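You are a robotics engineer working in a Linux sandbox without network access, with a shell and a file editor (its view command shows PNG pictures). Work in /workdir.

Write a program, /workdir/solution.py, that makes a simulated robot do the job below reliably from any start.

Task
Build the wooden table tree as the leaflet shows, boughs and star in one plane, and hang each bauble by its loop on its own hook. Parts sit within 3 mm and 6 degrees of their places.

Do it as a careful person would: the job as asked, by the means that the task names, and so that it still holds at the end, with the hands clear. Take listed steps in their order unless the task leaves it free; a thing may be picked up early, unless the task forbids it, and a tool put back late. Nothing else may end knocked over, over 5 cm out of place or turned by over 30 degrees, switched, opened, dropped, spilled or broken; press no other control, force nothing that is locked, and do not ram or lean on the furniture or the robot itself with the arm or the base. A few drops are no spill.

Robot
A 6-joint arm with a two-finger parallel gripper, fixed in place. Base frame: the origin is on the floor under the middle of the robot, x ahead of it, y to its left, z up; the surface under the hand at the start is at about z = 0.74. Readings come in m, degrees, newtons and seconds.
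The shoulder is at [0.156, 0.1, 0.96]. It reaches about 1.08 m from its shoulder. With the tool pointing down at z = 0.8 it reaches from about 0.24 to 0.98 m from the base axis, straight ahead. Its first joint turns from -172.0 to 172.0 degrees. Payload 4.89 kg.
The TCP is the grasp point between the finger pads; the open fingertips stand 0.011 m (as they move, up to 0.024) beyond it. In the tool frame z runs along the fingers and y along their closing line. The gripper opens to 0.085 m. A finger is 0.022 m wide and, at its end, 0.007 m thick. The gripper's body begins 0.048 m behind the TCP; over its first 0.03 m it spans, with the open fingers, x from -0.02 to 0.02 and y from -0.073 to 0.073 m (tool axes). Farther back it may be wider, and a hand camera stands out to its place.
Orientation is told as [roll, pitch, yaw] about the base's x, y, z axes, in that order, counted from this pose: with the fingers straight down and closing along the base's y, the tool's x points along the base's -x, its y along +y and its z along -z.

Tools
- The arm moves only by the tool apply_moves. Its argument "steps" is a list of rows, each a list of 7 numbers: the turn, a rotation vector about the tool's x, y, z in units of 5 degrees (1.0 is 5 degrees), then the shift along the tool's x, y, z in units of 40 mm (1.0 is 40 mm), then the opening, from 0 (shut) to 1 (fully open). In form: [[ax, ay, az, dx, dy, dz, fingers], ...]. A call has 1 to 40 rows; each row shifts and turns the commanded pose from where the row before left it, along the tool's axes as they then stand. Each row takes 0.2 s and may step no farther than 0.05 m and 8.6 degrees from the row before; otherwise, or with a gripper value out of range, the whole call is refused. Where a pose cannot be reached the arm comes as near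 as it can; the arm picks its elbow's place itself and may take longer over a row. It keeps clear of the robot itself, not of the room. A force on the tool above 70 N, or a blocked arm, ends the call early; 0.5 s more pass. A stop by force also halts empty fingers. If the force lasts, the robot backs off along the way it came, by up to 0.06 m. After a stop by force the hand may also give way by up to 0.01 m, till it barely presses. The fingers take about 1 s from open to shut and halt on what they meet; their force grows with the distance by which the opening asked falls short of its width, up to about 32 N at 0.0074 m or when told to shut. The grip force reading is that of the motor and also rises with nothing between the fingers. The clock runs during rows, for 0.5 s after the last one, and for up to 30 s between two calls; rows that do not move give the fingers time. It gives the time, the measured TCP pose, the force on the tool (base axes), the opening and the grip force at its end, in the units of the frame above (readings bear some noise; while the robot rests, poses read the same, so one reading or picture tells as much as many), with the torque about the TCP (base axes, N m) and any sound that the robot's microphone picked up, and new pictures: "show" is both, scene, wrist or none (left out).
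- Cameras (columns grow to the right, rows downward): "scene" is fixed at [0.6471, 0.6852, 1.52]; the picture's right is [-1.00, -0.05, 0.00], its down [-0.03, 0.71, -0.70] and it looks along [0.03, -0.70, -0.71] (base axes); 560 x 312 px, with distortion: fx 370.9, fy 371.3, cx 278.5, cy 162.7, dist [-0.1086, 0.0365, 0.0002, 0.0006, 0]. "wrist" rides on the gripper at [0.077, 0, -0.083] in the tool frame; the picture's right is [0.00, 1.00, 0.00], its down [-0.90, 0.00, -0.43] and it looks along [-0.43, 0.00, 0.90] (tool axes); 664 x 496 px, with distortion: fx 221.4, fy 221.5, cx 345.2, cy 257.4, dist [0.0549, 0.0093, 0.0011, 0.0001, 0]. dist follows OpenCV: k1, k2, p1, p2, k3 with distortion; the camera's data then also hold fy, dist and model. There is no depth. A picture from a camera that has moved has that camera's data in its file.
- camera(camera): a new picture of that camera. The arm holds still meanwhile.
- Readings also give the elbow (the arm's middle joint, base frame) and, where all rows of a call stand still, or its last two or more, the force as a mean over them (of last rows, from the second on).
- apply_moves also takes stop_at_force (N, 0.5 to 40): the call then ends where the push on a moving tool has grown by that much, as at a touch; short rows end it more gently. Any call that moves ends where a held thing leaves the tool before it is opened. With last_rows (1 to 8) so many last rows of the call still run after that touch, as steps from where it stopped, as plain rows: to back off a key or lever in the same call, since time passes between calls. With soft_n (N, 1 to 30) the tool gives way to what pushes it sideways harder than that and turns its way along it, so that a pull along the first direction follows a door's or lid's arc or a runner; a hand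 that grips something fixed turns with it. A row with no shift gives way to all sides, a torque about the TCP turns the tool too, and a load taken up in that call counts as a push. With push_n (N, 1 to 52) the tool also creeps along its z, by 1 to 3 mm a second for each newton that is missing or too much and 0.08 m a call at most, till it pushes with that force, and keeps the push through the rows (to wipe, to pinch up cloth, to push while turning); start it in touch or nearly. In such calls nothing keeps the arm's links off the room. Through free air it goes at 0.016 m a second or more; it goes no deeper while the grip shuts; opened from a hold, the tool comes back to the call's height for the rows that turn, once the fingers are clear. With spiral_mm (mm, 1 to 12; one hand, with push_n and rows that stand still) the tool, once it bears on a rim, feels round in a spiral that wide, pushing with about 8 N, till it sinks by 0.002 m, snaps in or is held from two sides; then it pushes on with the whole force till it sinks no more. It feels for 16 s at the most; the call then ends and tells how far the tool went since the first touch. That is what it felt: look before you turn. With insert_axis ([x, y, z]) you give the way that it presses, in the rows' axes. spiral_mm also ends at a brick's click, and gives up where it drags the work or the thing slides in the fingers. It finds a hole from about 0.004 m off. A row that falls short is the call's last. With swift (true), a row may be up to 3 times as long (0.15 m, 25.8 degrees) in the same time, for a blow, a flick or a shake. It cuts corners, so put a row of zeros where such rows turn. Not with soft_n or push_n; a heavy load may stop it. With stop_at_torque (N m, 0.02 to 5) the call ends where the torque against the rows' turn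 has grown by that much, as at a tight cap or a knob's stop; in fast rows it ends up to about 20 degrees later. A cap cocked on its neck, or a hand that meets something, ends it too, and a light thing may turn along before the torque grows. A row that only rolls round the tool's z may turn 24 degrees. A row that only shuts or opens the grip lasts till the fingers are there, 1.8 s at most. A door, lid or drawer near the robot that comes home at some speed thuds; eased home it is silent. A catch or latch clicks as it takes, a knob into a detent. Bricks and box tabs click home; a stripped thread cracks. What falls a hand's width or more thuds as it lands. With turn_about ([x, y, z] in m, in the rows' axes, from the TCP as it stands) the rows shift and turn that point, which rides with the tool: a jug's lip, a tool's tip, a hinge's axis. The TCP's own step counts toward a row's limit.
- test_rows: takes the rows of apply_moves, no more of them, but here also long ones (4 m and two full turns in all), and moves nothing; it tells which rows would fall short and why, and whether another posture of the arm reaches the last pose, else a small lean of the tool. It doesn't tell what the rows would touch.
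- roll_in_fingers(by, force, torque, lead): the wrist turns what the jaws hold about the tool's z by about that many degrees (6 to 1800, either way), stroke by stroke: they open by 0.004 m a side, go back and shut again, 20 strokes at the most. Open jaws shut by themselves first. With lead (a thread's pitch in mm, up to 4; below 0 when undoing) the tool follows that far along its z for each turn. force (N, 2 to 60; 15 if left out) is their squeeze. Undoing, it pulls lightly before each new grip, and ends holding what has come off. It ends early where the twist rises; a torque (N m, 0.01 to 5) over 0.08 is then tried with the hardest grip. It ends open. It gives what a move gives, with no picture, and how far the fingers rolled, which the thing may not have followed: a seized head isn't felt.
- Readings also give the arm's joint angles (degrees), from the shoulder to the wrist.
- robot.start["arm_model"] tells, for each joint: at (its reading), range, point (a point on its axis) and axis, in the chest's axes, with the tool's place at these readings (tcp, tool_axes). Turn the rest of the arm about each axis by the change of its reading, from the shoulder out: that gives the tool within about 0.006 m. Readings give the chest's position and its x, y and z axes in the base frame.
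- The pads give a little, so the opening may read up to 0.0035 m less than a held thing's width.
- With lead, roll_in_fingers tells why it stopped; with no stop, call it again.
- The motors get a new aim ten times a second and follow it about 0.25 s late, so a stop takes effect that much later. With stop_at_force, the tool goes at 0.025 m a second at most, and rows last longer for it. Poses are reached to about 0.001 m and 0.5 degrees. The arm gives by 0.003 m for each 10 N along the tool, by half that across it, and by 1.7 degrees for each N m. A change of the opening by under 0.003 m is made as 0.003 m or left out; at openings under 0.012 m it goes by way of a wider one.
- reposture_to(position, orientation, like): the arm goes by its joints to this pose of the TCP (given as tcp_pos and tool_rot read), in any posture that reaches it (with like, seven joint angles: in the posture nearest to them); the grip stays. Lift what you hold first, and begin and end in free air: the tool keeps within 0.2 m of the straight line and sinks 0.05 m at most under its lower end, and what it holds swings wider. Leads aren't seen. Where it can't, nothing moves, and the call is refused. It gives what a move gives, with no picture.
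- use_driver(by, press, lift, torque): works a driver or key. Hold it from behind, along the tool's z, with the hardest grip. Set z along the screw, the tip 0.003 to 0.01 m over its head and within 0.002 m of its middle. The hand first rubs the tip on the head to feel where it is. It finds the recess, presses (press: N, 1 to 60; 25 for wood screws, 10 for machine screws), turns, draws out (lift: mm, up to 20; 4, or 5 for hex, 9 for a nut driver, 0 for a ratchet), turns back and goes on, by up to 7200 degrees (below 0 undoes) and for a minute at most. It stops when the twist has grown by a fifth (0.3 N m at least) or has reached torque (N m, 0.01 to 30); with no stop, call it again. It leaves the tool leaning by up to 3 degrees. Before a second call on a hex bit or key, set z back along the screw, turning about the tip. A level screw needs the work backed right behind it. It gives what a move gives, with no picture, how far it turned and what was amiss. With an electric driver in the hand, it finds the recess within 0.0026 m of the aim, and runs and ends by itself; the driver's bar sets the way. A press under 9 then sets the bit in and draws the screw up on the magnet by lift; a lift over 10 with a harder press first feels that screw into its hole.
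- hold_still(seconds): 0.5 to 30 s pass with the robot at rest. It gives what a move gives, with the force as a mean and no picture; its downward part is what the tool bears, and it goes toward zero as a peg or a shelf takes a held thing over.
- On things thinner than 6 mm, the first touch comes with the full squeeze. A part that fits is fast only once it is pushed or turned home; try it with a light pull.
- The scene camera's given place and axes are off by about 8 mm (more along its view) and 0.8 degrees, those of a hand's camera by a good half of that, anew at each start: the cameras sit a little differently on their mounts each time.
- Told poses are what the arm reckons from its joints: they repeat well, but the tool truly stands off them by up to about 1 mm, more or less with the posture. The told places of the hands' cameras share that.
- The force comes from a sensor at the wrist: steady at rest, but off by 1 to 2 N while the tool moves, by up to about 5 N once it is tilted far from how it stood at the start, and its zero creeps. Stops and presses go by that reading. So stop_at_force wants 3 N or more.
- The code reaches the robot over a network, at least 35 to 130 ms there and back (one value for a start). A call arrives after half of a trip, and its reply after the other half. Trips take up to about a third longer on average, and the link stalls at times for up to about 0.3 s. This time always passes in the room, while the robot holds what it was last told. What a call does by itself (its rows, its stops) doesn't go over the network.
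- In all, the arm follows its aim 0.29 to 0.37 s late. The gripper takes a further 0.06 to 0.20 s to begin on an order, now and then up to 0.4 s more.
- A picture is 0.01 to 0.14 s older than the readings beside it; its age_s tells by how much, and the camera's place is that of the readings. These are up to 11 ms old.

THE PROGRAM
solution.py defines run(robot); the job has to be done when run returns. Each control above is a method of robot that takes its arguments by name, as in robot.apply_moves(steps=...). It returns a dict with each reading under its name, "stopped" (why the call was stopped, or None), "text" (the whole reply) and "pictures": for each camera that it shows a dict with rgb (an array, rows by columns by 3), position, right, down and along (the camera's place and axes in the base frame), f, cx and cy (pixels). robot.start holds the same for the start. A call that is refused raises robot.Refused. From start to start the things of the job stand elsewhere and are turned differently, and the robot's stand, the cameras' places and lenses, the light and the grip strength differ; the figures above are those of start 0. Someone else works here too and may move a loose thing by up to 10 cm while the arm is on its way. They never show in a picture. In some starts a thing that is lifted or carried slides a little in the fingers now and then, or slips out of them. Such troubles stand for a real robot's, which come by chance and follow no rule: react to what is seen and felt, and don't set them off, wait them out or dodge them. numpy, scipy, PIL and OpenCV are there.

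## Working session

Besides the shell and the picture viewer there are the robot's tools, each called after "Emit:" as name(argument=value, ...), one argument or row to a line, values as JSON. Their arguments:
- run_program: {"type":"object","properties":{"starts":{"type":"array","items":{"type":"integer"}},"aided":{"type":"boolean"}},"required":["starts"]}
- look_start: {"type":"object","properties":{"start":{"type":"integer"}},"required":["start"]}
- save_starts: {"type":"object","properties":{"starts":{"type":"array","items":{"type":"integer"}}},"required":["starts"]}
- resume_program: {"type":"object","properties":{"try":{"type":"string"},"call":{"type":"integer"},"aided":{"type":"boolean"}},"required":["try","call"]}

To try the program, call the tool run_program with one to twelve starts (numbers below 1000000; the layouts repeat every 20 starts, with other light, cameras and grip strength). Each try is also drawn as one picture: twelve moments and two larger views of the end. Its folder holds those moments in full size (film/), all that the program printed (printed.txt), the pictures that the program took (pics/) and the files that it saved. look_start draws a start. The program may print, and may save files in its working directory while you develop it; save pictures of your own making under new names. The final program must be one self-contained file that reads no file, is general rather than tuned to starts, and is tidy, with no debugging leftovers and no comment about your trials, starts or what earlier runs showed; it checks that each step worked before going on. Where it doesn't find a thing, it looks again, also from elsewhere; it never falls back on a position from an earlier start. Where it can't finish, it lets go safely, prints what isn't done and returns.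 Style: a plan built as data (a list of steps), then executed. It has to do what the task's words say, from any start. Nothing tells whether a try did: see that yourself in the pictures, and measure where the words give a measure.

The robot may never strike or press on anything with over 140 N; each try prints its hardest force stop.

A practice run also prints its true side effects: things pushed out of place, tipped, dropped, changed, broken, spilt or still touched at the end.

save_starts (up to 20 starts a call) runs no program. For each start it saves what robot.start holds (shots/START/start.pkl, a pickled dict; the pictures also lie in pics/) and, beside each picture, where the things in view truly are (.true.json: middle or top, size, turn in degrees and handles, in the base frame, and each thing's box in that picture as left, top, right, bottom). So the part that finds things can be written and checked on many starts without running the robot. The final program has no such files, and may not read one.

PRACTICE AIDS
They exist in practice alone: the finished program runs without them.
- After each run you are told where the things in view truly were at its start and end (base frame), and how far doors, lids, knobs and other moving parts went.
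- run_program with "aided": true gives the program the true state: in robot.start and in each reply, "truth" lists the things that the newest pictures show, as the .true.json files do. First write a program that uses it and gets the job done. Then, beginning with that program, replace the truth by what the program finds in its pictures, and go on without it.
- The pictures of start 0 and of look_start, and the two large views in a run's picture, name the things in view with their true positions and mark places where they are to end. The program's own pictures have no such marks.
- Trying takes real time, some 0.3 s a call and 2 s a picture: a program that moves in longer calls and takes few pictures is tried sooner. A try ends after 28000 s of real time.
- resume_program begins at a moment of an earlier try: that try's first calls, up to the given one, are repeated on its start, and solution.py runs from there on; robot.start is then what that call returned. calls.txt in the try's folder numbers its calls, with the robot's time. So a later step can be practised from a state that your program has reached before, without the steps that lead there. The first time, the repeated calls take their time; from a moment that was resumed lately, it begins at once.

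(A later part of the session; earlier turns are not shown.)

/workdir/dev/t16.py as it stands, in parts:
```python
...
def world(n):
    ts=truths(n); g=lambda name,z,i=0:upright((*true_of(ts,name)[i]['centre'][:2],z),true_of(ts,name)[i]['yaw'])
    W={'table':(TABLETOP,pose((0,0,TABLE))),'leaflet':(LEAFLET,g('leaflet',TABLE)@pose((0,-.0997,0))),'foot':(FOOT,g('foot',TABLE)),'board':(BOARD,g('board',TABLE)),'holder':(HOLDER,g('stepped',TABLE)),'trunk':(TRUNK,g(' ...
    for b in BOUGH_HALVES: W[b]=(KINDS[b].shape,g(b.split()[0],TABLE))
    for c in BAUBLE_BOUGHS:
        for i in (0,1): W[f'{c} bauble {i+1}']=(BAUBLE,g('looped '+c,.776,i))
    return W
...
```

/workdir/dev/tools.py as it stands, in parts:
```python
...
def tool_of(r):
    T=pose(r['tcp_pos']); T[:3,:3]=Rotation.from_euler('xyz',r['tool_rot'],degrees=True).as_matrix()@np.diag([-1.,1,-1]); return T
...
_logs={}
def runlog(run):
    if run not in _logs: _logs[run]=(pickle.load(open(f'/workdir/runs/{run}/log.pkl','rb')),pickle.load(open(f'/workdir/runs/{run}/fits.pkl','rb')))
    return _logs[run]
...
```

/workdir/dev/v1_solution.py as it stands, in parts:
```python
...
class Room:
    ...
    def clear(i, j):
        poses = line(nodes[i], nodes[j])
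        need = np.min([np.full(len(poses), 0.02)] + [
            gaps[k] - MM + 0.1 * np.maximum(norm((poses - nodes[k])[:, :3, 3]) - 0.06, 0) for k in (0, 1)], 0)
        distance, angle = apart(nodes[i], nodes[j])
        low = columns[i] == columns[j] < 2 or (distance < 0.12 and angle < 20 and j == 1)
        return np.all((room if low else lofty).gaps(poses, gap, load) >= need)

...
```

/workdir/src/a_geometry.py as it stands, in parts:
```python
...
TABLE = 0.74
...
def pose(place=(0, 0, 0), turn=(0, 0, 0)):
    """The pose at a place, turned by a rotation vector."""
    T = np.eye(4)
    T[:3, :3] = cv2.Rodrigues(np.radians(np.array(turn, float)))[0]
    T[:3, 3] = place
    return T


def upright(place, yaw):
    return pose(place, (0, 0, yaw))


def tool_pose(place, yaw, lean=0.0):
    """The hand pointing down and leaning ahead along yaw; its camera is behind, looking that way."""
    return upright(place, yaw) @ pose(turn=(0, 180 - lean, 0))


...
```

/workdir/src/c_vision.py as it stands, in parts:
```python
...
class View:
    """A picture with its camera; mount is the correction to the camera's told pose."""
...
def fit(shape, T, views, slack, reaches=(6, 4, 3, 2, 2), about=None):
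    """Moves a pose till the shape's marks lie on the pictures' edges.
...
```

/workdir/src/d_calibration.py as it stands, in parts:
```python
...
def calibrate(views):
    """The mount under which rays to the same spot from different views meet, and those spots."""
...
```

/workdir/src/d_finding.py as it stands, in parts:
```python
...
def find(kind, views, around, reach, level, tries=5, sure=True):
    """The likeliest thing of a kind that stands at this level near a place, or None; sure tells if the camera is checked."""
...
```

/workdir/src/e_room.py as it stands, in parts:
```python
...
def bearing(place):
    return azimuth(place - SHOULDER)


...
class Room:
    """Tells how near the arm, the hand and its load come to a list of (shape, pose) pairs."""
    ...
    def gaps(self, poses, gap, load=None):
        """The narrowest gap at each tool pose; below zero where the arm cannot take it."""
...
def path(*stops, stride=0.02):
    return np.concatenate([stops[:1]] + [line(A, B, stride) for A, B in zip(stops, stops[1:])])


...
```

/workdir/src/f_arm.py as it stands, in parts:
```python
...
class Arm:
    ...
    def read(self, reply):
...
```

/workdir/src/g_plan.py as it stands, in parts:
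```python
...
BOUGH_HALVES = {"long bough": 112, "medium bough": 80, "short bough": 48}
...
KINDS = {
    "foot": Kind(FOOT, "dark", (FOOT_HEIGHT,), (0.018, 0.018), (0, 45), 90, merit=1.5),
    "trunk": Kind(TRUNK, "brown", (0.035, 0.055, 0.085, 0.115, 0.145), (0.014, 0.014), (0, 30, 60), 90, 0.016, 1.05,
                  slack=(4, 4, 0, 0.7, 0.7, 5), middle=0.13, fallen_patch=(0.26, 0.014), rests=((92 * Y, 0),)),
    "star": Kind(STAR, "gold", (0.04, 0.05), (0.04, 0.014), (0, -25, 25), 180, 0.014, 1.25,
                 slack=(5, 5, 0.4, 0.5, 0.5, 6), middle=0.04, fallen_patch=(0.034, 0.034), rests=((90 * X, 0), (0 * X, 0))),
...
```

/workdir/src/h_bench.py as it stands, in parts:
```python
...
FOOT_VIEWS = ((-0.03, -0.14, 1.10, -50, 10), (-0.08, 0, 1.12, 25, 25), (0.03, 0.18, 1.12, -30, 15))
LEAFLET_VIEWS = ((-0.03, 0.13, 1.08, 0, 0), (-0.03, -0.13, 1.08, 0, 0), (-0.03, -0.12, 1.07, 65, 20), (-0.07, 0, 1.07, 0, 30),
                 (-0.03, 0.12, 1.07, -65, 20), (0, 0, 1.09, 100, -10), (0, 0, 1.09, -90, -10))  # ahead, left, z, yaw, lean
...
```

```bash
cd /workdir && cat src/i_job.py
```

```text
# ---------------------------------------------------------------- the job

LOOSE = (5, 5, 2, 6, 6, 10)  # the slack of a part that has fallen or is new in its place
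SLIDES = (np.arange(-4, 4.1, 4 / 3), 0, np.arange(-20, 4.1), 0, np.arange(-18, 18.1, 1.2), 0)
PECKS = [0.9 * MM * math.sqrt(i) * heading(137.5 * i) for i in range(12)]
WIGGLE = ((1, 0, 3), (0, 1, -3), (-1, 0, 3), (0, -1, -3), (0, 0, 0))  # mm along x and y, degrees about z
PUSH = 5.0  # newtons
ROUNDS = 8  # how often a step may be taken up


class Job(Bench):
    """Carries out the plan's steps."""

    def __init__(self, robot):
        super().__init__(robot)
        self.width = 0.0  # of the load, between the fingers
        self.last_seen = {}  # the places of the parts that are lost
        self.ways_back = {}  # for each part, the step that lays it back where it stood

    def prepare(self):
        self.survey()
        for step in PLAN:
            onto = self.carriers[step.part]
            T = inverse(self.where(onto)) @ self.where(step.part)
            self.ways_back[step.part] = Step("lay", step.part, onto, tuple(T[:3, 3]), T[2, 3] + 0.03, yaw=yaw_of(T))

    def choose_plane(self):
        """Of the two planes that the square trunk allows, takes the one in which the rest is easier."""
        def cost(turn):
            things, total = dict(self.things), 0.0
            things["trunk"] = (TRUNK, self.where("trunk") @ pose(turn=turn * Z))
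            for step in PLAN[1:]:
                way = best_way(step, things, grips(KINDS[step.part], things[step.part][1]))
                total += 100 if way is None else way[0] ** 2
                things[step.part] = (KINDS[step.part].shape, things[step.onto][1] @ pose(step.place))
            return total
        self.put("trunk", self.where("trunk") @ pose(turn=min((0, 90), key=cost) * Z))

    # ------------------------------------------------------------ how things stand

    def pose_of(self, part):
        return self.where(part) if part in self.things else self.arm.pose @ self.load[1]

    def way(self, step):
        if self.load:
            return best_way(step, self.things, [Grip(0.0, inverse(self.load[1]), self.width)])
        return best_way(step, self.things, grips(KINDS[step.part], self.where(step.part)))

    def home(self, step):
        """The part's pose in its place; of those that look alike, the one that it is nearest to."""
        homes = [self.where(step.onto) @ upright(step.place, step.yaw + yaw) for yaw in range(0, 360, KINDS[step.part].period)]
        return min(homes, key=lambda T: apart(T, self.pose_of(step.part))[1])

    def is_threaded(self, step):
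        x, y, z = carry(inverse(self.where(step.onto)), self.pose_of(step.part)[:3, 3])
        return step.action == "seat" and math.hypot(x, y) < 6 * MM and z < step.top and tilt_of(self.pose_of(step.part)) < FALLEN

    def is_done(self, step):
        """A seated part can only be centred or else well off, so it is the height that tells."""
        if not {step.part, step.onto} <= set(self.things):
            return False
        T, home = self.where(step.part), self.home(step)
        if step.action == "hang":
            return is_near(T, home, 8 * MM, 180)
        return is_near(T, home, 7 * MM, 6) and abs(T[2, 3] - home[2, 3]) < 3.5 * MM

    def is_holding(self):
        self.arm.move(rest=3)
        return self.arm.gap > self.width - 3 * MM

    def lose(self, part):
        self.last_seen[part] = self.pose_of(part)[:3, 3]
        self.things.pop(part, None)

    def seek(self, step):
        """Looks for a lost part, first in its place or holder if it was lost there; tells whether it was found."""
        kind, lost_at, back = KINDS[step.part], self.last_seen[step.part], self.ways_back[step.part]
        for move in [step] + [back] * (kind.shape in (TRUNK, STAR)):
            home = self.where(move.onto) @ upright(move.place, move.yaw)
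            if norm(home[:2, 3] - lost_at[:2]) < 0.05:
                self.note(step.part, home, move.onto)
                views = self.views_round(carry(home, kind.middle * Z), 0.1 + kind.middle)
                del self.things[step.part]
                views = self.screened(views)
                turned, asides = [home @ pose(turn=yaw * Z) for yaw in range(-75, 91, 15)], np.arange(-18, 19, 3)
                heights = np.arange(0, max(move.top - move.place[2], 0) / MM + 5, 2)
                starts = [T for spans in ((0, 0, heights), (asides, asides, 0))
                          for T in scan(kind.shape, turned, views, (*spans, 0, 0, (-5, 0, 5)))]
                found = best_fit(kind.shape, starts, views, (3, 3, 2, 4, 4, 5))
                if found.support > SEEN:
                    self.note(step.part, found.pose, move.onto)
                    return True
        searched = []
        for place in [lost_at] + [carry(self.where(move.onto), move.place) for move in (PLAN[0], *self.ways_back.values())]:
            if all(norm(place[:2] - other[:2]) > 0.15 for other in searched):
                searched.append(place)
                if self.find_fallen(step.part, place):
                    return True
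        return False

    def check_load(self, name, *views):
        """Measures how the part sits in the fingers, where it may have slid."""
        shape, held = self.load
        if self.arm.gap < self.width - 3 * MM:
            raise Trouble(f"the {name} has slipped")
        views = [view.behind(*self.others()).from_tool() for view in views]
        slack = {BAUBLE: (1, 1.5, 2, 6, 1.5, 8), TRUNK: (2, 2, 0.7, 2, 0.7, 2)}.get(shape, (0.5, 2, 0.4, 2, 0.5, 2))
        about = pose(held[:3, 3]) if shape is BAUBLE else pose(PADS, azimuth(self.arm.pose[2, [2, 0]]) * Y)  # with z up

        def merit(found):
            """Things mostly slide along z; a bough readily swings, too."""
            slide = inverse(about) @ found.pose @ inverse(held) @ about
            swing = {STAR: 22, TRUNK: 22, BAUBLE: 50}.get(shape, 100)
            return found.support - (slide[0, 3] / 0.01) ** 2 - (norm(turn_of(slide)) / swing) ** 2

        found = fit(shape, held, views, slack)
        if found.support < 0.9:
            if shape is BAUBLE:
                starts = [held] + scan(BALL, [held], views, (0, 0, np.arange(-18, 8.1), 0, 0, 0), about, 4)
                ball = best_fit(BALL, starts, views, (0.7, 1, 2, 0, 0, 0), (3, 2, 2), about).pose
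                starts = [ball @ pose(turn=roll * X) for roll in (0, -7, 7, -14, 14)]
                slid = best_fit(shape, starts, views, slack, (4, 3, 2, 2), merit=merit)
            else:
                starts = scan(shape, [held], views, SLIDES, about, 16)
                slid = best_fit(shape, starts, views, (1.5, 2, 3, 2, 3, 2), (4, 3, 2, 2), about, merit=merit)
            found = slid if merit(slid) > merit(found) + 0.05 else found
        if found.support < SEEN - 0.18:
            raise Trouble(f"the {name} does not sit in the fingers as it should")
        self.load = (shape, found.pose)

    # ------------------------------------------------------------ picking up and letting go

    def take(self, step):
        name, kind, arm = step.part, KINDS[step.part], self.arm
        slack = LOOSE if name in self.last_seen else kind.slack
        turns = (0, 20, -20, 40, -40) if kind.shape is TRUNK else (0,)
        for _ in range(5):
            way, before = self.way(step), self.where(name)
            if way is None:
                raise Trouble(f"the {name} cannot be reached")
            grasp, width = before @ way[1].tool, way[1].width
            arm.opening = opening_for(kind, width)
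            views = self.glances(hover(grasp, kind), 0.045, 0.0)
            if not self.measure(name, views, slack, turns):
                if name in self.last_seen or not self.follow(name) or self.where(name) is before:
                    self.lose(name)
                    raise Trouble(f"the {name} is not where it was")
            elif is_near(before, self.where(name), 0.01, 12):
                change, pads = self.where(name) @ inverse(before), carry(grasp, PADS)
                if self.close_on(name, upright(carry(change, pads), turn_of(change)[2]) @ pose(-pads) @ grasp, width, views, slack):
                    if not self.is_threaded(step):
                        arm.go(shifted(arm.pose, 0.05 * Z), stride=0.01)
                    return
        raise Trouble(f"the {name} would not be picked up")

    def close_on(self, name, grasp, width, views, slack):
        """Goes in on a part and grips it if it is still there; tells whether the fingers hold it."""
        kind, arm = KINDS[name], self.arm
        if (arm.feel(hover(grasp, kind), grasp, stride=0.005, rest=2, show="wrist")
                and fit(kind.shape, self.where(name), self.screened([arm.view], name), slack, (2, 2)).support > SEEN - 0.1):
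            self.measure(name, views + [arm.view], slack)
            held = squared(kind, inverse(arm.pose) @ self.where(name))
            arm.fingers(0.0)
            if abs(arm.gap - width + 1.5 * MM) < 3 * MM:
                self.load, self.width = (kind.shape, held), width
                del self.things[name]
                return True
            arm.fingers(opening_for(kind, width))
        arm.move(hover(grasp, kind), stride=0.01)
        return False

    def let_go(self, step):
        """Opens the fingers, backs off and looks where the part has stayed."""
        arm = self.arm
        self.note(step.part, self.pose_of(step.part), step.onto)
        self.load = None
        arm.fingers(release_for(step, self.width))
        views, slack = [arm.look(backed_off(arm.pose), stride=0.012)], (3, 3, 2, 8, 8, 15)
        if step.action == "hang":
            self.put(step.part, self.home(step))
        elif step.action == "seat":
            T = self.where(step.part)
            sides = [wrap(yaw_of(T) - bearing(T[:3, 3]) + turn, 180) for turn in (90, 45, 135)]
            views, slack = self.views_round(carry(T, KINDS[step.part].middle * Z), 0.14, (*sides, *SIDES), 2), (3, 3, 2, 1, 1, 3)
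            self.measure(step.onto, views, (3, 3, 0, 0.5, 0.5, 0))
        if step.action == "lay" or not self.measure(step.part, views, slack):
            self.lose(step.part)
        elif step.action == "seat" and self.is_done(step):
            self.put(step.part, shifted(self.where(step.part), (self.home(step) - self.where(step.part))[2, 3] * Z))

    # ------------------------------------------------------------ bringing a part to its place

    def line_up(self, step):
        """Brings the load near the way into its place and measures both; gives the load's poses along that way."""
        looked_from = None
        for _ in range(5):
            way = self.way(step)
            if way is None:
                raise Trouble(f"the {step.part} cannot be brought to its place")
            stages = [self.where(step.onto) @ stage for stage in lead_in(step, way[2])]
            front = stages[0] @ inverse(self.load[1])
            if looked_from is not None and is_near(front, looked_from, 0.025, 30):
                return stages
            views = self.peeks(front, step.onto, (*step.place[:2], step.top))
            self.check_load(step.part, *views)
            looked_from = front
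            if step.action != "lay" and not self.measure_onto(step.onto, views):
                if not self.follow(step.onto):
                    raise Trouble(f"the {step.onto} is not where it was")
                looked_from = front if step.action == "hang" else None
        raise Trouble(f"the {step.onto} would not stay in its place")

    def measure_onto(self, name, views):
        if name == "trunk":
            return self.measure(name, views, (3, 3, 0.3, 1, 1, 1), height=0.03)
        if name != "foot":
            return self.measure(name, views, (3, 3, 0.7, 1.5, 2, 2))
        if not self.measure(name, views, (4, 4, 0, 0, 0, 3), (0, 15, -15)):
            return False
        self.put(name, fit(FOOT_HOLE, self.where(name), self.screened(views, name), (1, 1, 0, 0, 0, 3), (3, 2, 2)).pose)
        return True

    def off(self, T):
        """Where the load is, seen from a pose."""
        return (inverse(T) @ self.arm.pose @ self.load[1])[:3, 3]

    def aim(self, T):
        """Brings the load to a pose; the arm moves in small jumps, so it may take a second go."""
        for _ in range(2):
            self.arm.go(T @ inverse(self.load[1]), stride=0.01, rest=1)
            if np.abs(self.off(T)[:2]).max() < 0.5 * MM:
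                break

    def slide(self, T, height, stride, force=TOUCH):
        """Moves the load along a pose's z till it touches or has this height there; gives the height reached."""
        self.arm.feel(shifted(self.arm.pose, (height - self.off(T)[2]) * T[:3, 2]), stride=stride, force=force)
        return self.off(T)[2]

    def wiggle(self, home):
        """Presses lightly and works the load about, which frees it where it has jammed."""
        now, grip = home @ pose(self.off(home)), inverse(self.load[1])
        self.arm.go(*[now @ pose((x * MM, y * MM, -2 * MM), turn * Z) @ grip for x, y, turn in WIGGLE])

    def enter(self, step, home):
        """Feels for the mouth of the close fit and works the load into it; failing that, takes it off again."""
        mouth = step.mouth - step.place[2]
        for i, peck in enumerate(PECKS):
            if self.off(home)[2] < mouth - 5 * MM:
                break
            if i % 4 == 0:
                self.slide(home, mouth + 8 * MM, 0.005)
                self.check_load(step.part, self.arm.look(self.arm.pose))
                if self.off(home)[2] > mouth + 14 * MM:
                    break
            self.aim(home @ pose(peck + (mouth + 3 * MM) * Z))
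            if self.slide(home, mouth - 8 * MM, 0.0012, PUSH) > mouth - 5 * MM:
                self.wiggle(home)
                self.slide(home, mouth - 8 * MM, 0.0012, PUSH)
        if self.off(home)[2] > mouth - 5 * MM:
            self.aim(home @ pose((self.off(home)[2] + 3 * MM) * Z))
            self.slide(home, step.top + 0.03 - step.place[2], 0.005)
            raise Trouble(f"the {step.part} does not go in")

    def seat(self, step):
        if not self.is_threaded(step):
            self.arm.go(self.line_up(step)[0] @ inverse(self.load[1]), stride=0.02)
        home = self.home(step)
        self.enter(step, home)
        for force in (PUSH, PUSH, 1.5 * PUSH, 2 * PUSH, 3 * PUSH):
            if self.off(home)[2] < 6 * MM or self.slide(home, 4 * MM, 0.004, force) < 6 * MM:
                self.slide(home, -4 * MM, 0.0012, force + PUSH / 2)
            self.check_load(step.part, self.arm.look(self.arm.pose))
            if self.off(home)[2] < 3 * MM:
                break
            self.wiggle(home)

    def hang(self, step):
        arm, stages = self.arm, self.line_up(step)
        tool = [stage @ inverse(self.load[1]) for stage in stages]

        def check_loop(stage):
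            self.check_load(step.part, arm.view)
            if norm(carry(self.pose_of(step.part), LOOP_HEIGHT * Z) - carry(stage, LOOP_HEIGHT * Z)) > 4 * MM:
                raise Trouble(f"the {step.part}'s loop is off the line of its hook")

        arm.look(*(self.way_to(tool[0]) or tool[:1]), stride=0.02)
        check_loop(stages[0])
        tool = [stage @ inverse(self.load[1]) for stage in stages]
        try:
            if not arm.feel(*tool[:3], stride=0.004, rest=2, show="wrist"):
                raise Trouble(f"the {step.part} has met something on the way to its hook")
            check_loop(stages[2])
        except Trouble:
            if self.is_holding():
                arm.move(*[T for T in tool[1::-1] if apart(T, tool[2])[0] > apart(arm.pose, tool[2])[0]], stride=0.004)
            raise
        arm.feel(stages[3] @ inverse(self.load[1]), stride=0.002)

    def lay(self, step):
        above, down = (stage @ inverse(self.load[1]) for stage in self.line_up(step))
        self.arm.go(above, stride=0.02)
        self.arm.feel(down, stride=0.003)

    # ------------------------------------------------------------ seeing a step through

    def perform(self, step):
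        if not self.load:
            self.take(step)
        getattr(self, step.action)(step)
        self.let_go(step)

    def carry_out(self, step):
        """Works at a step till it is done; tells whether it is.

        A part that lies or is held so that it cannot go to its place is first laid back where it came from.
        """
        for _ in range(ROUNDS):
            try:
                if not (self.load or step.part in self.things or self.seek(step)):
                    print(f"The {step.part} is nowhere to be seen.")
                    return False
                if self.is_done(step):
                    return True
                self.perform(step if self.is_threaded(step) or self.way(step) else self.ways_back[step.part])
            except Trouble as trouble:
                print(f"Setback: {trouble}.")
                if self.load and not self.is_holding():
                    self.set_down(step.part)
        if self.load and not self.is_threaded(step):
            with contextlib.suppress(Trouble):
                self.perform(self.ways_back[step.part])
        if self.load:
            self.set_down(step.part)
        return self.is_done(step)

    def set_down(self, part):
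        """Lowers whatever is still between the fingers onto what is under it, and lets go."""
        arm = self.arm
        if arm.gap > 3 * MM:
            arm.move(shifted(arm.pose, (TABLE - arm.pose[2, 3]) * Z), stride=0.004, stop_at_force=TOUCH)
        self.lose(part)
        self.load = None
        arm.fingers(opening_for(KINDS[part], self.width))
        if self.is_clear(backed_off(arm.pose)):
            arm.move(backed_off(arm.pose), stride=0.012)

    def fallen_since(self, steps):
        """Looks the tree over, and gives up for lost the baubles of these steps that do not show on their hooks."""
        views = self.views_round(carry(self.where("trunk"), TRUNK_HEIGHT / 2 * Z), 0.2)
        gone = [step for step in steps if not self.measure(step.part, views, (3, 3, 2, 5, 5, 15))]
        if gone:
            self.follow("foot")
        for step in gone:
            self.lose(step.part)
        return gone

    def work_through(self, plan, done):
        """Carries out the plan and adds its steps to a set as they are done; all builds on the seated parts."""
        for step in plan:
            if self.carry_out(step):
                done.add(step)
            elif step.action == "seat":
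                return
            if step.part == "trunk":
                self.choose_plane()
        gone = self.fallen_since([step for step in plan if step.action == "hang" and step in done])
        done.difference_update(gone)
        done.update(filter(self.carry_out, gone))


def run(robot):
    job, done = Job(robot), set()
    try:
        job.prepare()
        job.work_through(PLAN, done)
    except (Trouble, robot.Refused) as trouble:
        print(f"Stopped: {trouble}")
    left = [step.part for step in PLAN if step not in done]
    print("Not done: " + ", ".join(left) if left else "The tree is built and its baubles hang.")
```

```bash
cd /workdir && cat dev/sup.py && python3 dev/sup.py 027 024 2>&1 | head -70; cat dev/t52.py; cat dev/db.sh
```

```text
import sys,re,glob,collections,numpy as np
# lowest supports by context
D=collections.defaultdict(list)
for f in sorted(sum((glob.glob(f'/workdir/runs/{p}*/trace.txt') for p in sys.argv[1:]),[])):
    ctx=''; pend=None
    for l in open(f):
        if l.startswith('=='): ctx=l.split()[1]
        m=re.match(r'\s+fit(\d+) (.*?) v(\d) sup ([\d.]+)',l)
        if m and m[2]!='BALL':
            e=(float(m[4]),f.split('/')[3].replace('_start',':'),int(m[1]))
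            shape='bough' if 'bough' in m[2] else m[2]
            inhand=abs(float(re.search(r'-> \[\s*(\S+)\s+(\S+)\s+([^\]\s]+)',l)[3]))<400
            if inhand: pend=(ctx,shape,'hand',m[3]),max(e,pend[1]) if pend else e
            else: D[ctx,shape,'',m[3]].append(e)
        if l.startswith('  load') and pend: D[pend[0]].append(pend[1]); pend=None
for k,v in sorted(D.items()):
    v.sort(); print(' '.join(k),len(v),'med',v[len(v)//2][0],' '.join(f'{a}({r}/{i})' for a,r,i in v[:3]))
fallen_since BAUBLE  3 120 med 0.74 0.56(027:80/146) 0.58(024:73/147) 0.58(027:90/149)
follow BAUBLE hand 1 2 med 0.92 0.88(027:83/85) 0.92(027:83/86)
follow None  3 6 med 0.82 0.76(024:59/57) 0.77(024:59/61) 0.82(027:83/82)
follow STAR hand 1 2 med 0.92 0.84(024:59/65) 0.92(024:59/67)
follow STAR hand 2 2 med 0.87 0.82(024:59/63) 0.87(024:59/59)
follow TRUNK  1 1 med 0.81 0.81(027:90/3)
follow TRUNK  2 3 med 0.66 0.52(024:59/60) 0.66(024:59/64) 0.83(027:90/2)
follow TRUNK  3 1 med 0.81 0.81(027:90/4)
follow bough  1 2 med 0.85 0.82(027:88/16) 0.85(024:59/16)
follow bough  2 2 med 0.82 0.8(027:88/15) 0.82(024:59/15)
follow bough  3 2 med 0.86 0.79(027:88/17) 0.86(024:59/17)
hang BAUBLE hand 1 244 med 0.72 0.57(024:65/66) 0.58(024:57/84) 0.59(027:80/110)
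hang BAUBLE hand 2 114 med 0.82 0.59(027:88/82) 0.6(027:86/102) 0.63(027:86/118)
hang bough  1 6 med 0.85 0.58(027:83/81) 0.79(024:73/65) 0.83(024:63/80)
hang bough  2 114 med 0.87 0.7(024:73/135) 0.74(024:73/93) 0.76(027:88/111)
let_go BAUBLE  1 120 med 0.78 0.54(024:65/126) 0.55(027:83/87) 0.57(027:88/132)
let_go FOOT  2 20 med 0.8 0.55(024:59/11) 0.7(027:91/9) 0.71(024:57/9)
let_go STAR  2 20 med 0.85 0.77(027:87/58) 0.8(024:75/60) 0.81(027:88/62)
let_go TRUNK  2 100 med 0.84 0.65(024:59/37) 0.69(024:59/49) 0.69(024:78/56)
let_go bough  2 60 med 0.87 0.73(024:73/46) 0.77(027:84/43) 0.78(027:87/46)
seat FOOT  2 20 med 0.9 0.74(024:59/5) 0.81(024:65/5) 0.82(027:82/5)
seat FOOT_HOLE  2 20 med 1.0 0.94(024:65/6) 0.98(027:90/8) 1.0(024:57/5)
seat STAR hand 1 38 med 0.87 0.76(027:82/56) 0.76(027:86/53) 0.76(027:91/53)
seat STAR hand 2 20 med 0.87 0.74(024:57/50) 0.77(027:82/53) 0.78(027:86/50)
seat TRUNK  2 80 med 0.86 0.48(024:59/56) 0.62(024:59/44) 0.63(024:59/20)
seat TRUNK hand 1 41 med 0.9 0.84(027:80/9) 0.86(024:64/9) 0.86(027:88/10)
seat TRUNK hand 2 20 med 0.88 0.81(027:84/3) 0.81(027:89/3) 0.82(024:64/3)
seat bough hand 1 122 med 0.84 0.71(027:91/19) 0.72(024:78/19) 0.75(024:78/32)
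seat bough hand 2 60 med 0.84 0.65(024:57/27) 0.7(024:75/17) 0.7(027:82/40)
take BAUBLE  1 123 med 0.78 0.48(027:84/112) 0.49(024:59/97) 0.5(024:57/118)
take BAUBLE  2 123 med 0.85 0.6(024:59/96) 0.61(024:57/117) 0.61(024:59/124)
take BAUBLE  3 120 med 0.81 0.65(024:59/140) 0.66(024:57/121) 0.68(024:57/135)
take STAR  1 20 med 0.86 0.66(024:65/47) 0.69(024:59/52) 0.71(024:73/48)
take STAR  2 20 med 0.87 0.68(024:73/47) 0.7(024:59/51) 0.79(027:89/49)
take STAR  3 20 med 0.84 0.72(024:73/49) 0.79(024:59/53) 0.79(027:89/51)
take TRUNK  1 19 med 0.84 0.74(024:59/1) 0.74(024:75/1) 0.75(027:84/1)
take TRUNK  2 20 med 0.86 0.5(027:90/0) 0.75(024:59/0) 0.82(024:73/0)
take TRUNK  3 19 med 0.86 0.73(024:59/2) 0.76(027:89/2) 0.77(027:80/2)
take bough  1 58 med 0.83 0.69(024:57/36) 0.73(024:75/26) 0.75(027:87/36)
take bough  2 60 med 0.83 0.12(027:88/13) 0.15(024:59/13) 0.71(024:78/23)
take bough  3 58 med 0.82 0.71(024:65/14) 0.73(024:78/25) 0.75(024:65/26)
exec(open('/workdir/dev/t50.py').read().split("if __name__")[0])
for run in sorted(os.path.basename(p) for pat in sys.argv[1:] for p in glob.glob(f'runs/{pat}_*')):
    L,F=runlog(run); m=mount_of(run); n0=F[0]['views'][0][0]
    nv=sum('wrist' in r.get('pictures',{}) for r in L[:n0])
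    hole=next((i for i,f in enumerate(F) if f['shape']=='FOOT_HOLE'),None)
    if hole is None: continue
    n=F[hole]['views'][0][0]; ft=[t for r in L[n:n+2] for t in r.get('truth',[]) if 'foot' in t['name']]
    tz=[f['pose'][2,3]*1000-746 for f in F[hole:] if f['shape']=='TRUNK' and f['slack'][2]==2 and f['pose'][2,3]>.7][:1]
    bz=[round(f['pose'][2,3]*1000-z,1) for nm,z in (('long bough',828),('medium bough',892),('short bough',956)) for f in F if f['shape']==nm and f['slack'][2]==2 and f['pose'][2,3]>.8]
    print(run[2:].replace('_start',':'),nv,'mount',np.round(m[:3,3]*1000,1),'foot err',np.round((F[hole]['pose'][:2,3]-ft[0]['centre'][:2])*1000,1) if ft else None,'z',np.round(tz+bz,1)); _logs.clear()
#!/bin/bash
cd /workdir; cat src/*.py dev/harness.py > solution.py
```

```bash
cd /workdir && cat dev/harness.py && cat dev/ed.py && python3 dev/t52.py 027 024 2>&1 | tail -22
```

```text
import pickle as _pickle, time as _time, traceback as _tb
np.set_printoptions(precision=2,suppress=True,linewidth=200)
_trace=open('trace.txt','w')
def _t(*a): print(*a,file=_trace,flush=True)
def _sp(T): return f"{np.round(T[:3,3]*1000,2)} yaw {yaw_of(T):.2f} up {np.round(np.degrees(T[:2,2]),2)}"
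class _Spy:
    def __init__(s,robot): s._r=robot; s.log=[dict(robot.start,call='start',n=0)]; s.start=robot.start; s.Refused=robot.Refused; s.n=0; s.seen={}; s.fits=[]
    def __getattr__(s,name):
        f=getattr(s._r,name)
        def call(**kw):
            r=f(**kw); s.n+=1
            s.log.append(dict(r,call=name,n=s.n,args={k:v for k,v in kw.items()}))
            opts={k:v for k,v in kw.items() if k!='steps'}
            if name=='apply_moves': _t(f"    #{s.n} t={r['time']} {len(kw['steps'])}r {opts or ''} {np.round(np.array(r['tcp_pos'])*1000,1)} F{r['contact_force']} gap {r['finger_gap']} {r['stopped'] or ''} {[v for k,v in r.items() if k.startswith('out of reach')] or ''} {r.get('sound') or ''}")
            return r
        return call
_names={id(v):k for k,v in globals().items() if isinstance(v,Shape)}; _names.update({id(k.shape):n for n,k in KINDS.items() if 'bough' in n})
_fit=fit; _depth=[0]
def fit(shape,T,views,slack,*a,**k):
    f=_fit(shape,T,views,slack,*a,**k)
    if not _depth[0]:
        D=inverse(T)@f.pose; _t(f"  fit{len(SPY.fits)} {_names.get(id(shape))} v{len(views)} sup {f.support:.2f} moved {D[:3,3]*1000} {turn_of(D)} -> {_sp(f.pose)}")
        SPY.fits.append(dict(shape=_names.get(id(shape)),T=T,slack=slack,a=a,k=k,pose=f.pose,support=f.support,views=[(v.n,v.camera,[(_names.get(id(s)),P) for s,P in v.blockers[1:]]) for v in views]))
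    return f
_bf=best_fit
def best_fit(shape,starts,views,slack,*a,merit=lambda f:f.support,**k):
    starts=list(starts); _depth[0]+=1
    try: fs=[fit(shape,T,views,slack,*a,**k) for T in starts]
    finally: _depth[0]-=1
    return fit(shape,starts[int(np.argmax([merit(f) for f in fs]))],views,slack,*a,**k)
_vi=View.__init__
def _vinit(self,*a,**k): _vi(self,*a,**k); self.n=SPY.n
View.__init__=_vinit
def _quiet(f):
    def g(*a,**k):
        _depth[0]+=1; t=_time.time()
        try: r=f(*a,**k)
        finally: _depth[0]-=1
        _t(f"  {f.__name__} {_names.get(id(getattr(a[0],'shape',None)),'')} {'None' if r is None else _sp(r) if isinstance(r,np.ndarray) else ''} {_time.time()-t:.1f}s"); return r
    return g
find,find_board,find_leaflet=_quiet(find),_quiet(find_board),_quiet(find_leaflet)
_bw=best_way
def best_way(step,things,holds):
    t=_time.time(); r=_bw(step,things,holds)
    if _depth[0]: return r
    _t(f"  way {step.action} {step.part} {'None' if r is None else f'cost {r[0]:.2f} lean {180-tilt_of(r[1].tool):.0f} grip {r[1].tool[:3,3]*1000} att {turn_of(r[2])}'} {_time.time()-t:.1f}s"); return r
def _traced(cls,name):
    f=getattr(cls,name)
    def g(self,*a,**k):
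        _t(f"== {name} {getattr(a[0],'part',a[0] if isinstance(a[0],str) else '') if a else ''} after #{SPY.n}")
        try: return f(self,*a,**k)
        except Trouble as e: _t(f"!! {name}: {e}"); raise
    setattr(cls,name,g)
for _n in ('survey','take','seat','hang','let_go','lay','seek','follow','find_fallen','fallen_since','set_down'):
    if hasattr(Job,_n): _traced(Job,_n)
_cp=Job.choose_plane
def _cpq(self):
    _depth[0]+=1
    try: _cp(self)
    finally: _depth[0]-=1
Job.choose_plane=_cpq
_cl=Job.check_load
def _clq(self,name,*views):
    h=self.load[1]; r=_cl(self,name,*views); D=inverse(h)@self.load[1]; _t(f"  load {'SLID' if abs(D[2,3])>.002 else ''} {D[:3,3]*1000} {turn_of(D)}"); return r
Job.check_load=_clq
_run=run
def run(robot):
    spy=_Spy(robot); globals()['SPY']=spy; t=_time.time()
    try: _run(spy)
    except Exception: _t(_tb.format_exc()); raise
    finally:
        _pickle.dump(spy.log,open('log.pkl','wb')); _pickle.dump(spy.fits,open('fits.pkl','wb')); _t(f'real {_time.time()-t:.0f}s cpu {_time.process_time():.0f}s')
_sg=sightings
def sightings(*a,**k):
    t=_time.time(); r=_sg(*a,**k); _t('  sightings',[_sp(T) for T in r[:4]],f'{_time.time()-t:.1f}s'); return r
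def sub(f,a,b):
    f='/workdir/src/'+[x for x in sorted(__import__('os').listdir('/workdir/src')) if x.startswith(f)][0]
    s=open(f).read(); assert s.count(a)==1,(f,a,s.count(a)); open(f,'w').write(s.replace(a,b))
4:57 12 mount [-5.1  3.  -1.6] foot err [0.2 0.3] z [1.2 1.4 1.6 0.9]
4:59 9 mount [ 1.3  2.3 -2.4] foot err [ 2.4 -0.5] z [2.4 1.9 1.6 2. ]
4:63 12 mount [-1.2  2.1 -7.4] foot err [-0.2  0.4] z [0.3 0.6 0.4 0.7]
4:64 12 mount [ 2.6 -5.3  3.1] foot err [ 0.8 -0.8] z [ 0.1  0.   0.  -0.1]
4:65 12 mount [1.9 2.6 6.3] foot err [-1.1  0.1] z [-0.8  0.3  0.8  0.7]
4:73 11 mount [ 2.2 -1.7 -0.1] foot err [0.5 1.1] z [ 1.3 -0.   0.4  0.5]
4:75 12 mount [ 4.4 -4.   2. ] foot err [-0.4  0.9] z [-1.1 -0.7 -1.7 -1. ]
4:78 12 mount [-3.9 -3.6 -2.9] foot err [-1.1  1. ] z [ 1.7 -0.8 -0.8 -0.8]
7:80 12 mount [-0.4  1.4 -3.2] foot err [0.5 0.4] z [ 0.2 -0.3  0.1  0.1]
7:81 13 mount [-1.4 -0.9 -5.9] foot err [-0.6  0.9] z [-0.2  0.1 -0.1 -0.3]
7:82 12 mount [-1.3  1.3  9.8] foot err [0.6 1. ] z [ 0.3  0.8 -0.2  0.4]
7:83 12 mount [0.8 4.3 5.7] foot err [0.6 1.1] z [-0.3  0.3  0.3  0.3]
7:84 12 mount [  0.7   2.  -13.4] foot err [ 0.7 -1.1] z [0.6 0.8 0.9 0.6]
7:85 12 mount [-1.4  0.7 -7.8] foot err [-0.3 -0.2] z [-0.4  0.5  0.6  0.4]
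7:86 12 mount [ 1.2  3.5 -1.8] foot err [ 0.5 -0.2] z [ 0.3  0.  -0.  -0.3]
7:87 12 mount [ 0.  -3.   1.6] foot err [0.4 2.3] z [ 0.4 -0.8 -0.6 -0.6]
7:88 12 mount [-1.7  1.1 -1.1] foot err [-0.2  0.1] z [-0.7  0.1  0.3  0.2]
7:89 12 mount [-1.7  0.7  4.4] foot err [-0.1 -0.9] z [0.9 0.4 1.3 0.9]
7:90 12 mount [4.4 3.3 5. ] foot err [0.  0.6] z [-1.4 -2.  -1.5 -1.5]
7:91 12 mount [-3.2  1.9 -7.8] foot err [1.2 0.1] z [0.8 0.2 0.1 0.1]
```

```bash
cd /workdir && cat dev/t50.py | head -30 && cat dev/tools.py | head -70
```

```text
exec(open('/workdir/dev/tools.py').read())
old=likeness
def new(view,colour):
    if colour!='brown': return old(view,colour)
    red, green, blue = np.moveaxis(cv2.GaussianBlur(view.image, (0, 0), 0.8), 2, 0)
    total = red + green + blue + 30
    r=(red-green)/total
    m=(r-cv2.medianBlur((r*800).clip(0,255).astype(np.uint8),61)/800)/0.04
    dark=(1.1 - total / cv2.medianBlur((total / 4).astype(np.uint8), 61).clip(1) / 4) / 0.25
    return (np.clip(m,0,1)*np.clip(dark,0,1)*(red<2.2*green)).astype(np.float32)
def mount_of(run):
    L,F=runlog(run); n,cam,_=F[0]['views'][0]; return inverse(View(L[n]['pictures']['wrist']).told)@cam
def V(run,ns):
    L=runlog(run)[0]; m=mount_of(run); return [View(L[n]['pictures']['wrist'],m,tool_of(L[n]),L[n]['finger_gap']) for n in ns]
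if __name__=='__main__':
  for ns,c in (((27,28,29),(.853,-.078)),((42,43,44),(.709,-.032))):
    for likeness in (old,new): print([ (round(s[0],2),round(s[1],3),round(s[2],3),s[3]) for s in spots(V('026_start70',ns),'brown',[.755],.26,.014,c,.35)[:3]])
  for run in sorted(os.path.basename(p) for p in glob.glob('runs/02[346]_*')):
    L=runlog(run)[0]; ns=[r['n'] for r in L[1:] if 'wrist' in r.get('pictures',{})][:4]
    ts=[t for r in L[:12] for t in r.get('truth',[])]; tr=[t for t in ts if t['name']=='stepped tree trunk'][0]['centre']; ft=[t for t in ts if 'foot' in t['name']][0]['centre']
    out=[]
    for likeness in (old,new):
        S=spots(V(run,ns),'brown',TABLE+HOLDER_FLOOR+np.array(KINDS['trunk'].heights),.014,.014,ft,.55)
        k=[i for i,s in enumerate(S) if math.hypot(s[1]-tr[0],s[2]-tr[1])<.012]
        out.append((k[0],round(float(S[k[0]][0]),2),round(float(S[0 if k[0] else 1][0]),2)) if k else None)
    print(run,out); _logs.clear()
import sys,pickle,glob,os,json
sys.path.insert(0,'/workdir/dev')
for f in sorted(glob.glob('/workdir/src/*.py')): exec(compile(open(f).read(),f,'exec'),globals())
np.set_printoptions(precision=2,suppress=True,linewidth=180)
def tool_of(r):
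    T=pose(r['tcp_pos']); T[:3,:3]=Rotation.from_euler('xyz',r['tool_rot'],degrees=True).as_matrix()@np.diag([-1.,1,-1]); return T
def loadviews(run,mount):
    return [View(r['pictures']['wrist'],mount,tool_of(r),r['finger_gap']) for r in pickle.load(open(f'/workdir/runs/{run}/log.pkl','rb')) if isinstance(r,dict) and r.get('pictures') and 'wrist' in r['pictures']]
def draw(view,items,sc=3,crop=True,pad=25,size=None,hand=False):
    im=np.ascontiguousarray(view.image.astype(np.uint8)[...,::-1]); im=(255*(im/255.)**0.8).astype(np.uint8)
    im=cv2.resize(im,None,fx=sc,fy=sc,interpolation=cv2.INTER_CUBIC); allp=[]
    for shape,T in items:
        idx,px,n,w=marks_in_sight(view,shape.seen_from(carry(inverse(T),view.eye)),T); allp.append(px)
        for p in px: cv2.circle(im,tuple(np.round(((p+.5)*sc-.5)*16).astype(int)),16,(255,0,255),-1,cv2.LINE_AA,4)
    if hand:
        s,T=view.blockers[0]
        for c in s.corners:
            P=carry(T,c); P=np.concatenate([a+(b-a)*np.linspace(0,1,12)[:,None] for a in P for b in P]); P=P[(P-view.eye)@view.camera[:3,2]>0.01]
            cv2.polylines(im,[cv2.convexHull((view.project(P)*sc).astype(np.int32))],True,(0,255,255),1)
    if crop and allp and len(np.concatenate(allp)):
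        p=np.concatenate(allp); c=(p.min(0)+p.max(0))/2; h=(p.max(0)-p.min(0)).max()/2+pad
        im=cv2.getRectSubPix(im,(int(2*h*sc),int(2*h*sc)),tuple(float(x) for x in c*sc))
    if size: im=cv2.resize(im,(size,int(size*im.shape[0]/im.shape[1])),interpolation=cv2.INTER_AREA)
    return im
def sheet(ims,cols,out='/workdir/v/a.png'):
    H=max(i.shape[0] for i in ims);W=max(i.shape[1] for i in ims)
    ims=[cv2.copyMakeBorder(i,0,H-i.shape[0],0,W-i.shape[1],0) for i in ims]
    while len(ims)%cols: ims.append(ims[0]*0)
    cv2.imwrite(out,np.vstack([np.hstack(ims[i:i+cols]) for i in range(0,len(ims),cols)]))
def sp(T): return f"{np.round(T[:3,3]*1000,2)} yaw {yaw_of(T):.2f} up {np.round(np.degrees(T[:2,2]),2)}"
def survey_run(n): return [os.path.basename(p) for p in glob.glob(f'/workdir/runs/00[789]_start{n}')][0]
def survey(n,mount=None): return loadviews(survey_run(n),mount)
def truths(n):
    out={}
    for r in pickle.load(open(f'/workdir/runs/{survey_run(n)}/log.pkl','rb')):
        for t in r.get('truth',[]): out[t['name'],tuple(t['centre'])]=t
    return list(out.values())
def true_of(ts,name): return [t for t in ts if name in t['name']]
SHAPES={k:v for k,v in list(globals().items()) if isinstance(v,Shape)}; SHAPES.update({n:k.shape for n,k in KINDS.items() if 'bough' in n})
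_logs={}
def runlog(run):
    if run not in _logs: _logs[run]=(pickle.load(open(f'/workdir/runs/{run}/log.pkl','rb')),pickle.load(open(f'/workdir/runs/{run}/fits.pkl','rb')))
    return _logs[run]
def fitviews(run,i):
    L,F=runlog(run); f=F[i]; V=[]
    for n,cam,bl in f['views']:
        r=L[n]; v=View(r['pictures']['wrist'],None,tool_of(r),r['finger_gap']); v.camera=cam; v.n=n; V.append(v.behind(*[(SHAPES[s],P) for s,P in bl if s]))
    return f,V
```

```bash
cd /workdir && cat > dev/t53.py <<'E'
exec(open('/workdir/dev/t50.py').read().split("if __name__")[0])
out={}
for run in sorted(os.path.basename(p) for pat in sys.argv[1:] for p in glob.glob(f'runs/{pat}_*')):
    L,F=runlog(run); n0=F[0]['views'][0][0]
    views=[View(r['pictures']['wrist'],None,tool_of(r),r['finger_gap']) for r in L[:n0] if 'wrist' in r.get('pictures',{})]
    m,P=calibrate(views)
    hole=next((i for i,f in enumerate(F) if f['shape']=='FOOT_HOLE'),None)
    bz=[round(f['pose'][2,3]*1000-z,1) for nm,z in (('long bough',828),('medium bough',892),('short bough',956)) for f in F if f['shape']==nm and f['slack'][2]==2 and f['pose'][2,3]>.8]
    on=np.abs(P[:,2]-.74)<.005
    for v in views: v.camera=v.told@m
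    zs=[]
    for nm in ('foot',*BOUGH_HALVES):
        T=find(KINDS[nm],views[1:5],F[hole]['pose'][:3,3],.5,TABLE)
        if T is not None: zs.append(fit(KINDS[nm].shape,T,views,(3,3,3,0,0,3)).pose[2,3]*1000-740)
    print(run[2:].replace('_start',':'),len(views),len(P),on.sum(),'table',np.round((np.median(P[on,2])-.74)*1000,2) if on.any() else None,'things',np.round(zs,1),'boughs',np.round(np.mean(bz),1),flush=True); _logs.clear()
E
python3 dev/t53.py 024 027
```

```text
4:57 12 2410 44 table 0.65 things [1.4 2.2 1.8 1.8] boughs 1.3
4:59 9 1213 9 table 2.5 things [2.1 2.4 2.3 2. ] boughs 1.8
4:63 12 2906 60 table 0.49 things [ 0.  -0.   0.5  0.3] boughs 0.6
4:64 12 2682 74 table 0.55 things [-0.  -0.9 -0.6 -0.6] boughs -0.0
4:65 12 2921 99 table 0.61 things [0.3 0.9 0.9 0.8] boughs 0.6
4:73 11 2613 23 table 0.49 things [0.7 1.7 1.6 1.2] boughs 0.3
4:75 12 3341 49 table 1.39 things [-0.3  0.2 -0.3 -0.2] boughs -1.1
4:78 12 3009 57 table -0.17 things [-0.4  0.1  0.1  0.5] boughs -0.8
7:80 12 3134 42 table 1.61 things [-0.4  0.1  0.4  0.4] boughs -0.0
7:81 13 2313 111 table 1.03 things [0.5 0.7 0.7] boughs -0.1
7:82 12 2635 47 table 1.44 things [0.4 3.  2.2 1.7] boughs 0.3
7:83 12 2264 65 table 0.84 things [-0.4 -0.3 -0.8 -0.4] boughs 0.3
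7:84 12 2973 45 table 2.52 things [1.1 3.5 2.7 1.9] boughs 0.8
7:85 12 2147 125 table 0.16 things [-0.   1.   0.5  0.6] boughs 0.5
7:86 12 3816 63 table 1.31 things [-0.3  1.2  0.8  0.6] boughs -0.1
7:87 12 2863 37 table 1.53 things [-0.   1.9  1.   0.6] boughs -0.7
7:88 12 3384 89 table -0.08 things [-0.4 -0.4 -0.3 -0.2] boughs 0.2
7:89 12 3192 52 table 0.92 things [-0.  -0.9 -0.1  0.2] boughs 0.9
7:90 12 3531 86 table -0.01 things [-0.5 -0.6 -0.1 -1.2] boughs -1.7
7:91 12 3170 103 table 0.93 things [-0.1  0.8  0.7  0.7] boughs 0.1
```

```bash
cd /workdir && head -32 runs/024_start59/trace.txt | cut -c1-170; cat dev/t51.py
```

```text
== survey  after #0
    #1 t=1.3 3r  [ 316.  -326.9 1149.6] F[0.0, -0.2, -0.2] gap 0.0505   
    #2 t=3.8 9r {'show': 'wrist'} [ 392.5 -332.6 1150.3] F[0.3, -1.1, 0.4] gap 0.0505   
  find FOOT [ 536.75 -541.07  739.81] yaw 30.54 up [0. 0.] 0.7s
    #3 t=6.8 10r {'show': 'wrist'} [ 412.1 -610.8 1100.9] F[-0.4, 0.1, 0.6] gap 0.0505   
    #4 t=10.2 13r {'show': 'wrist'} [ 483.6 -481.1 1120.7] F[1.8, -0.6, -0.2] gap 0.0505   
    #5 t=12.9 10r {'show': 'wrist'} [ 691.6 -443.7 1120.6] F[-0.6, -0.4, 0.2] gap 0.0505   
  find_leaflet  [ 605.24 -663.64  740.  ] yaw -136.00 up [0. 0.] 0.0s
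    #6 t=15.9 7r {'show': 'wrist'} [ 677.7 -551.7 1079.8] F[-0.4, -0.1, 0.3] gap 0.0505   
    #7 t=19.2 13r {'show': 'wrist'} [ 497.6 -724.5 1070. ] F[2.9, -0.6, -1.1] gap 0.0505   
    #8 t=22.3 12r {'show': 'wrist'} [ 555.9 -612.9 1069.9] F[1.5, -1.0, 0.2] gap 0.0505   
    #9 t=25.4 12r {'show': 'wrist'} [ 671.  -558.9 1069.6] F[-1.7, -0.6, 1.1] gap 0.0505   
  find_leaflet  [ 606.73 -659.74  740.  ] yaw -136.00 up [0. 0.] 0.1s
  find FOOT [ 543.47 -543.7   740.  ] yaw 23.93 up [0. 0.] 1.5s
  find TRUNK [ 749.2 -418.1  745. ] yaw -34.95 up [0. 0.] 2.3s
  find long bough [ 870.95 -276.63  740.  ] yaw 120.24 up [0. 0.] 1.6s
  find medium bough [ 770.71 -323.24  740.  ] yaw 137.64 up [0. 0.] 2.0s
  find short bough [ 586.19 -321.25  740.  ] yaw 171.57 up [0. 0.] 1.5s
  find_board  [ 363.39 -660.05  740.  ] yaw -133.94 up [0. 0.] 0.8s
  way seat trunk cost 0.00 lean 48 grip [  0.   0. 115.] att [ -0.  -0. -90.] 0.0s
== take trunk after #9
  way seat trunk cost 0.00 lean 48 grip [  0.   0. 115.] att [ -0.  -0. -90.] 0.0s
    #10 t=40.4 21r {'show': 'wrist'} [ 739.3 -355.2  901.6] F[2.5, -1.3, 0.7] gap 0.0365   
    #11 t=41.9 4r {'show': 'wrist'} [ 712.8 -392.   900.5] F[3.3, -1.1, -0.1] gap 0.0365   
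  fit0 TRUNK v2 sup 0.75 moved [-1.06 -1.53  0.  ] [ 0.03 -0.14 19.67] -> [ 747.34 -418.11  745.  ] yaw -35.29 up [-0.11  0.08]
    #12 t=46.5 17r {'stop_at_force': 3.5, 'show': 'wrist'} [ 746.4 -417.8  860.2] F[3.2, -2.0, 0.9] gap 0.0365   
  fit1 TRUNK v1 sup 0.74 moved [-1.33 -0.02 -0.  ] [-0.03 -0.08 -0.02] -> [ 746.24 -417.36  745.  ] yaw -35.31 up [-0.16  0.15]
  fit2 TRUNK v3 sup 0.73 moved [-0.43  0.15  0.  ] [ 0.02 -0.04  0.6 ] -> [ 747.08 -417.74  745.  ] yaw -34.69 up [-0.16  0.09]
    #13 t=48.9 2r  [ 746.4 -417.9  860.3] F[3.4, -1.7, 0.9] gap 0.016   
    #14 t=50.8 6r  [ 746.1 -418.2  910.4] F[3.5, -1.8, -0.4] gap 0.016   
== seat trunk after #14
  way seat trunk cost 0.00 lean 48 grip [ -0.16  -0.   115.2 ] att [ -0.  -0. -90.] 0.0s
exec(open('/workdir/dev/t16.py').read().split("if __name__")[0])
for n in range(int(sys.argv[1]),20,2):
    best=None; t0=time.time()
    for plane in (0,90):
        W=world(n); out=f'{n:2d} {plane:2d} '; tot=0
        for s in PLAN:
            k=KINDS[s.part]; w=best_way(s,W,grips(k,W[s.part][1])); tot+=100 if w is None else w[0]**2
            if w is None: out+=' -- '
            elif s.action=='hang':
                y,r,p=Rotation.from_matrix(w[2][:3,:3]).as_euler('ZXY',degrees=True)
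                out+=f' {w[0]:.1f}'+(f'(g{wrap(yaw_of(w[1].tool),180):.0f} l{lean(w[1].tool)} y{wrap(y,180):.0f} r{r:.0f} p{p:.0f})' if w[0]>.4 else '')
            W[s.part]=(k.shape,W[s.onto][1]@upright(s.place,plane if s.part=='trunk' else 0))
        if best is None or tot<best[0]: best=(tot,out)
    print(best[1],f'{time.time()-t0:.0f}s',flush=True)
```

```bash
cd /workdir && cat dev/t16.py | head -30 && cat > dev/t54.py <<'E'
exec(open('/workdir/dev/t16.py').read().split("if __name__")[0])
for n in range(20):
    W=world(n); leaf=W['leaflet'][1]; room=Room([W['table'],W['leaflet']]); fr=leaf@pose(turn=90*Z); c=np.r_[W['foot'][1][:2,3],TABLE]
    out=''
    for frame,table in ((upright(c,bearing(c)),FOOT_VIEWS),(fr,LEAFLET_VIEWS)):
      for a,l,z,y,le in table:
        alts=[(0,1),(.08,1),(0,.6),(.08,.6)]
        ok=[room.gaps([frame@tool_pose((a-b,l,z-frame[2,3]),y*s,le)],.05)[0]>.015 for b,s in alts]
        out+=str(ok.index(True)) if any(ok) else '-'
      out+=' '
    print(n,out)
E
python3 dev/t54.py
```

```text
exec(open('/workdir/dev/tools.py').read())
import time
def world(n):
    ts=truths(n); g=lambda name,z,i=0:upright((*true_of(ts,name)[i]['centre'][:2],z),true_of(ts,name)[i]['yaw'])
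    W={'table':(TABLETOP,pose((0,0,TABLE))),'leaflet':(LEAFLET,g('leaflet',TABLE)@pose((0,-.0997,0))),'foot':(FOOT,g('foot',TABLE)),'board':(BOARD,g('board',TABLE)),'holder':(HOLDER,g('stepped',TABLE)),'trunk':(TRUNK,g('stepped',.745)),'star':(STAR,g('star',.766))}
    for b in BOUGH_HALVES: W[b]=(KINDS[b].shape,g(b.split()[0],TABLE))
    for c in BAUBLE_BOUGHS:
        for i in (0,1): W[f'{c} bauble {i+1}']=(BAUBLE,g('looped '+c,.776,i))
    return W
def lean(G): return round(180-tilt_of(G))
if __name__=='__main__':
  for n in range(int(sys.argv[1]),20,2):
    best=None
    for plane in (0,90):
        W=world(n); out=f'{n:2d} {plane:2d} '; t0=time.time(); tot=0
        for s in PLAN:
            k=KINDS[s.part]; w=best_way(s,W,grips(k,W[s.part][1])); tot+=100 if w is None else w[0]**2
            out+=(' --      ' if w is None else f'{w[0]:4.1f}({lean(w[1].tool)}'+(f',{-w[1].tool[0,3]*1000:.0f})' if 'bough' in s.part else ')'))
            W[s.part]=(k.shape,W[s.onto][1]@upright(s.place,plane if s.part=='trunk' else 0))
        out+=f' {time.time()-t0:.1f}s'
        if best is None or tot<best[0]: best=(tot,out)
    print(best[1])
0 000 0000000 
1 000 0000000 
2 000 0000000 
3 000 0000000 
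4 000 0000000 
5 000 0000000 
6 000 0000000 
7 000 0000000 
8 000 0000000 
9 000 0000000 
10 000 0000000 
11 000 0000000 
12 000 0000000 
13 000 00-0000 
14 000 0000000 
15 000 0000000 
16 000 0000000 
17 000 0000000 
18 000 0000000 
19 000 0100011 
```

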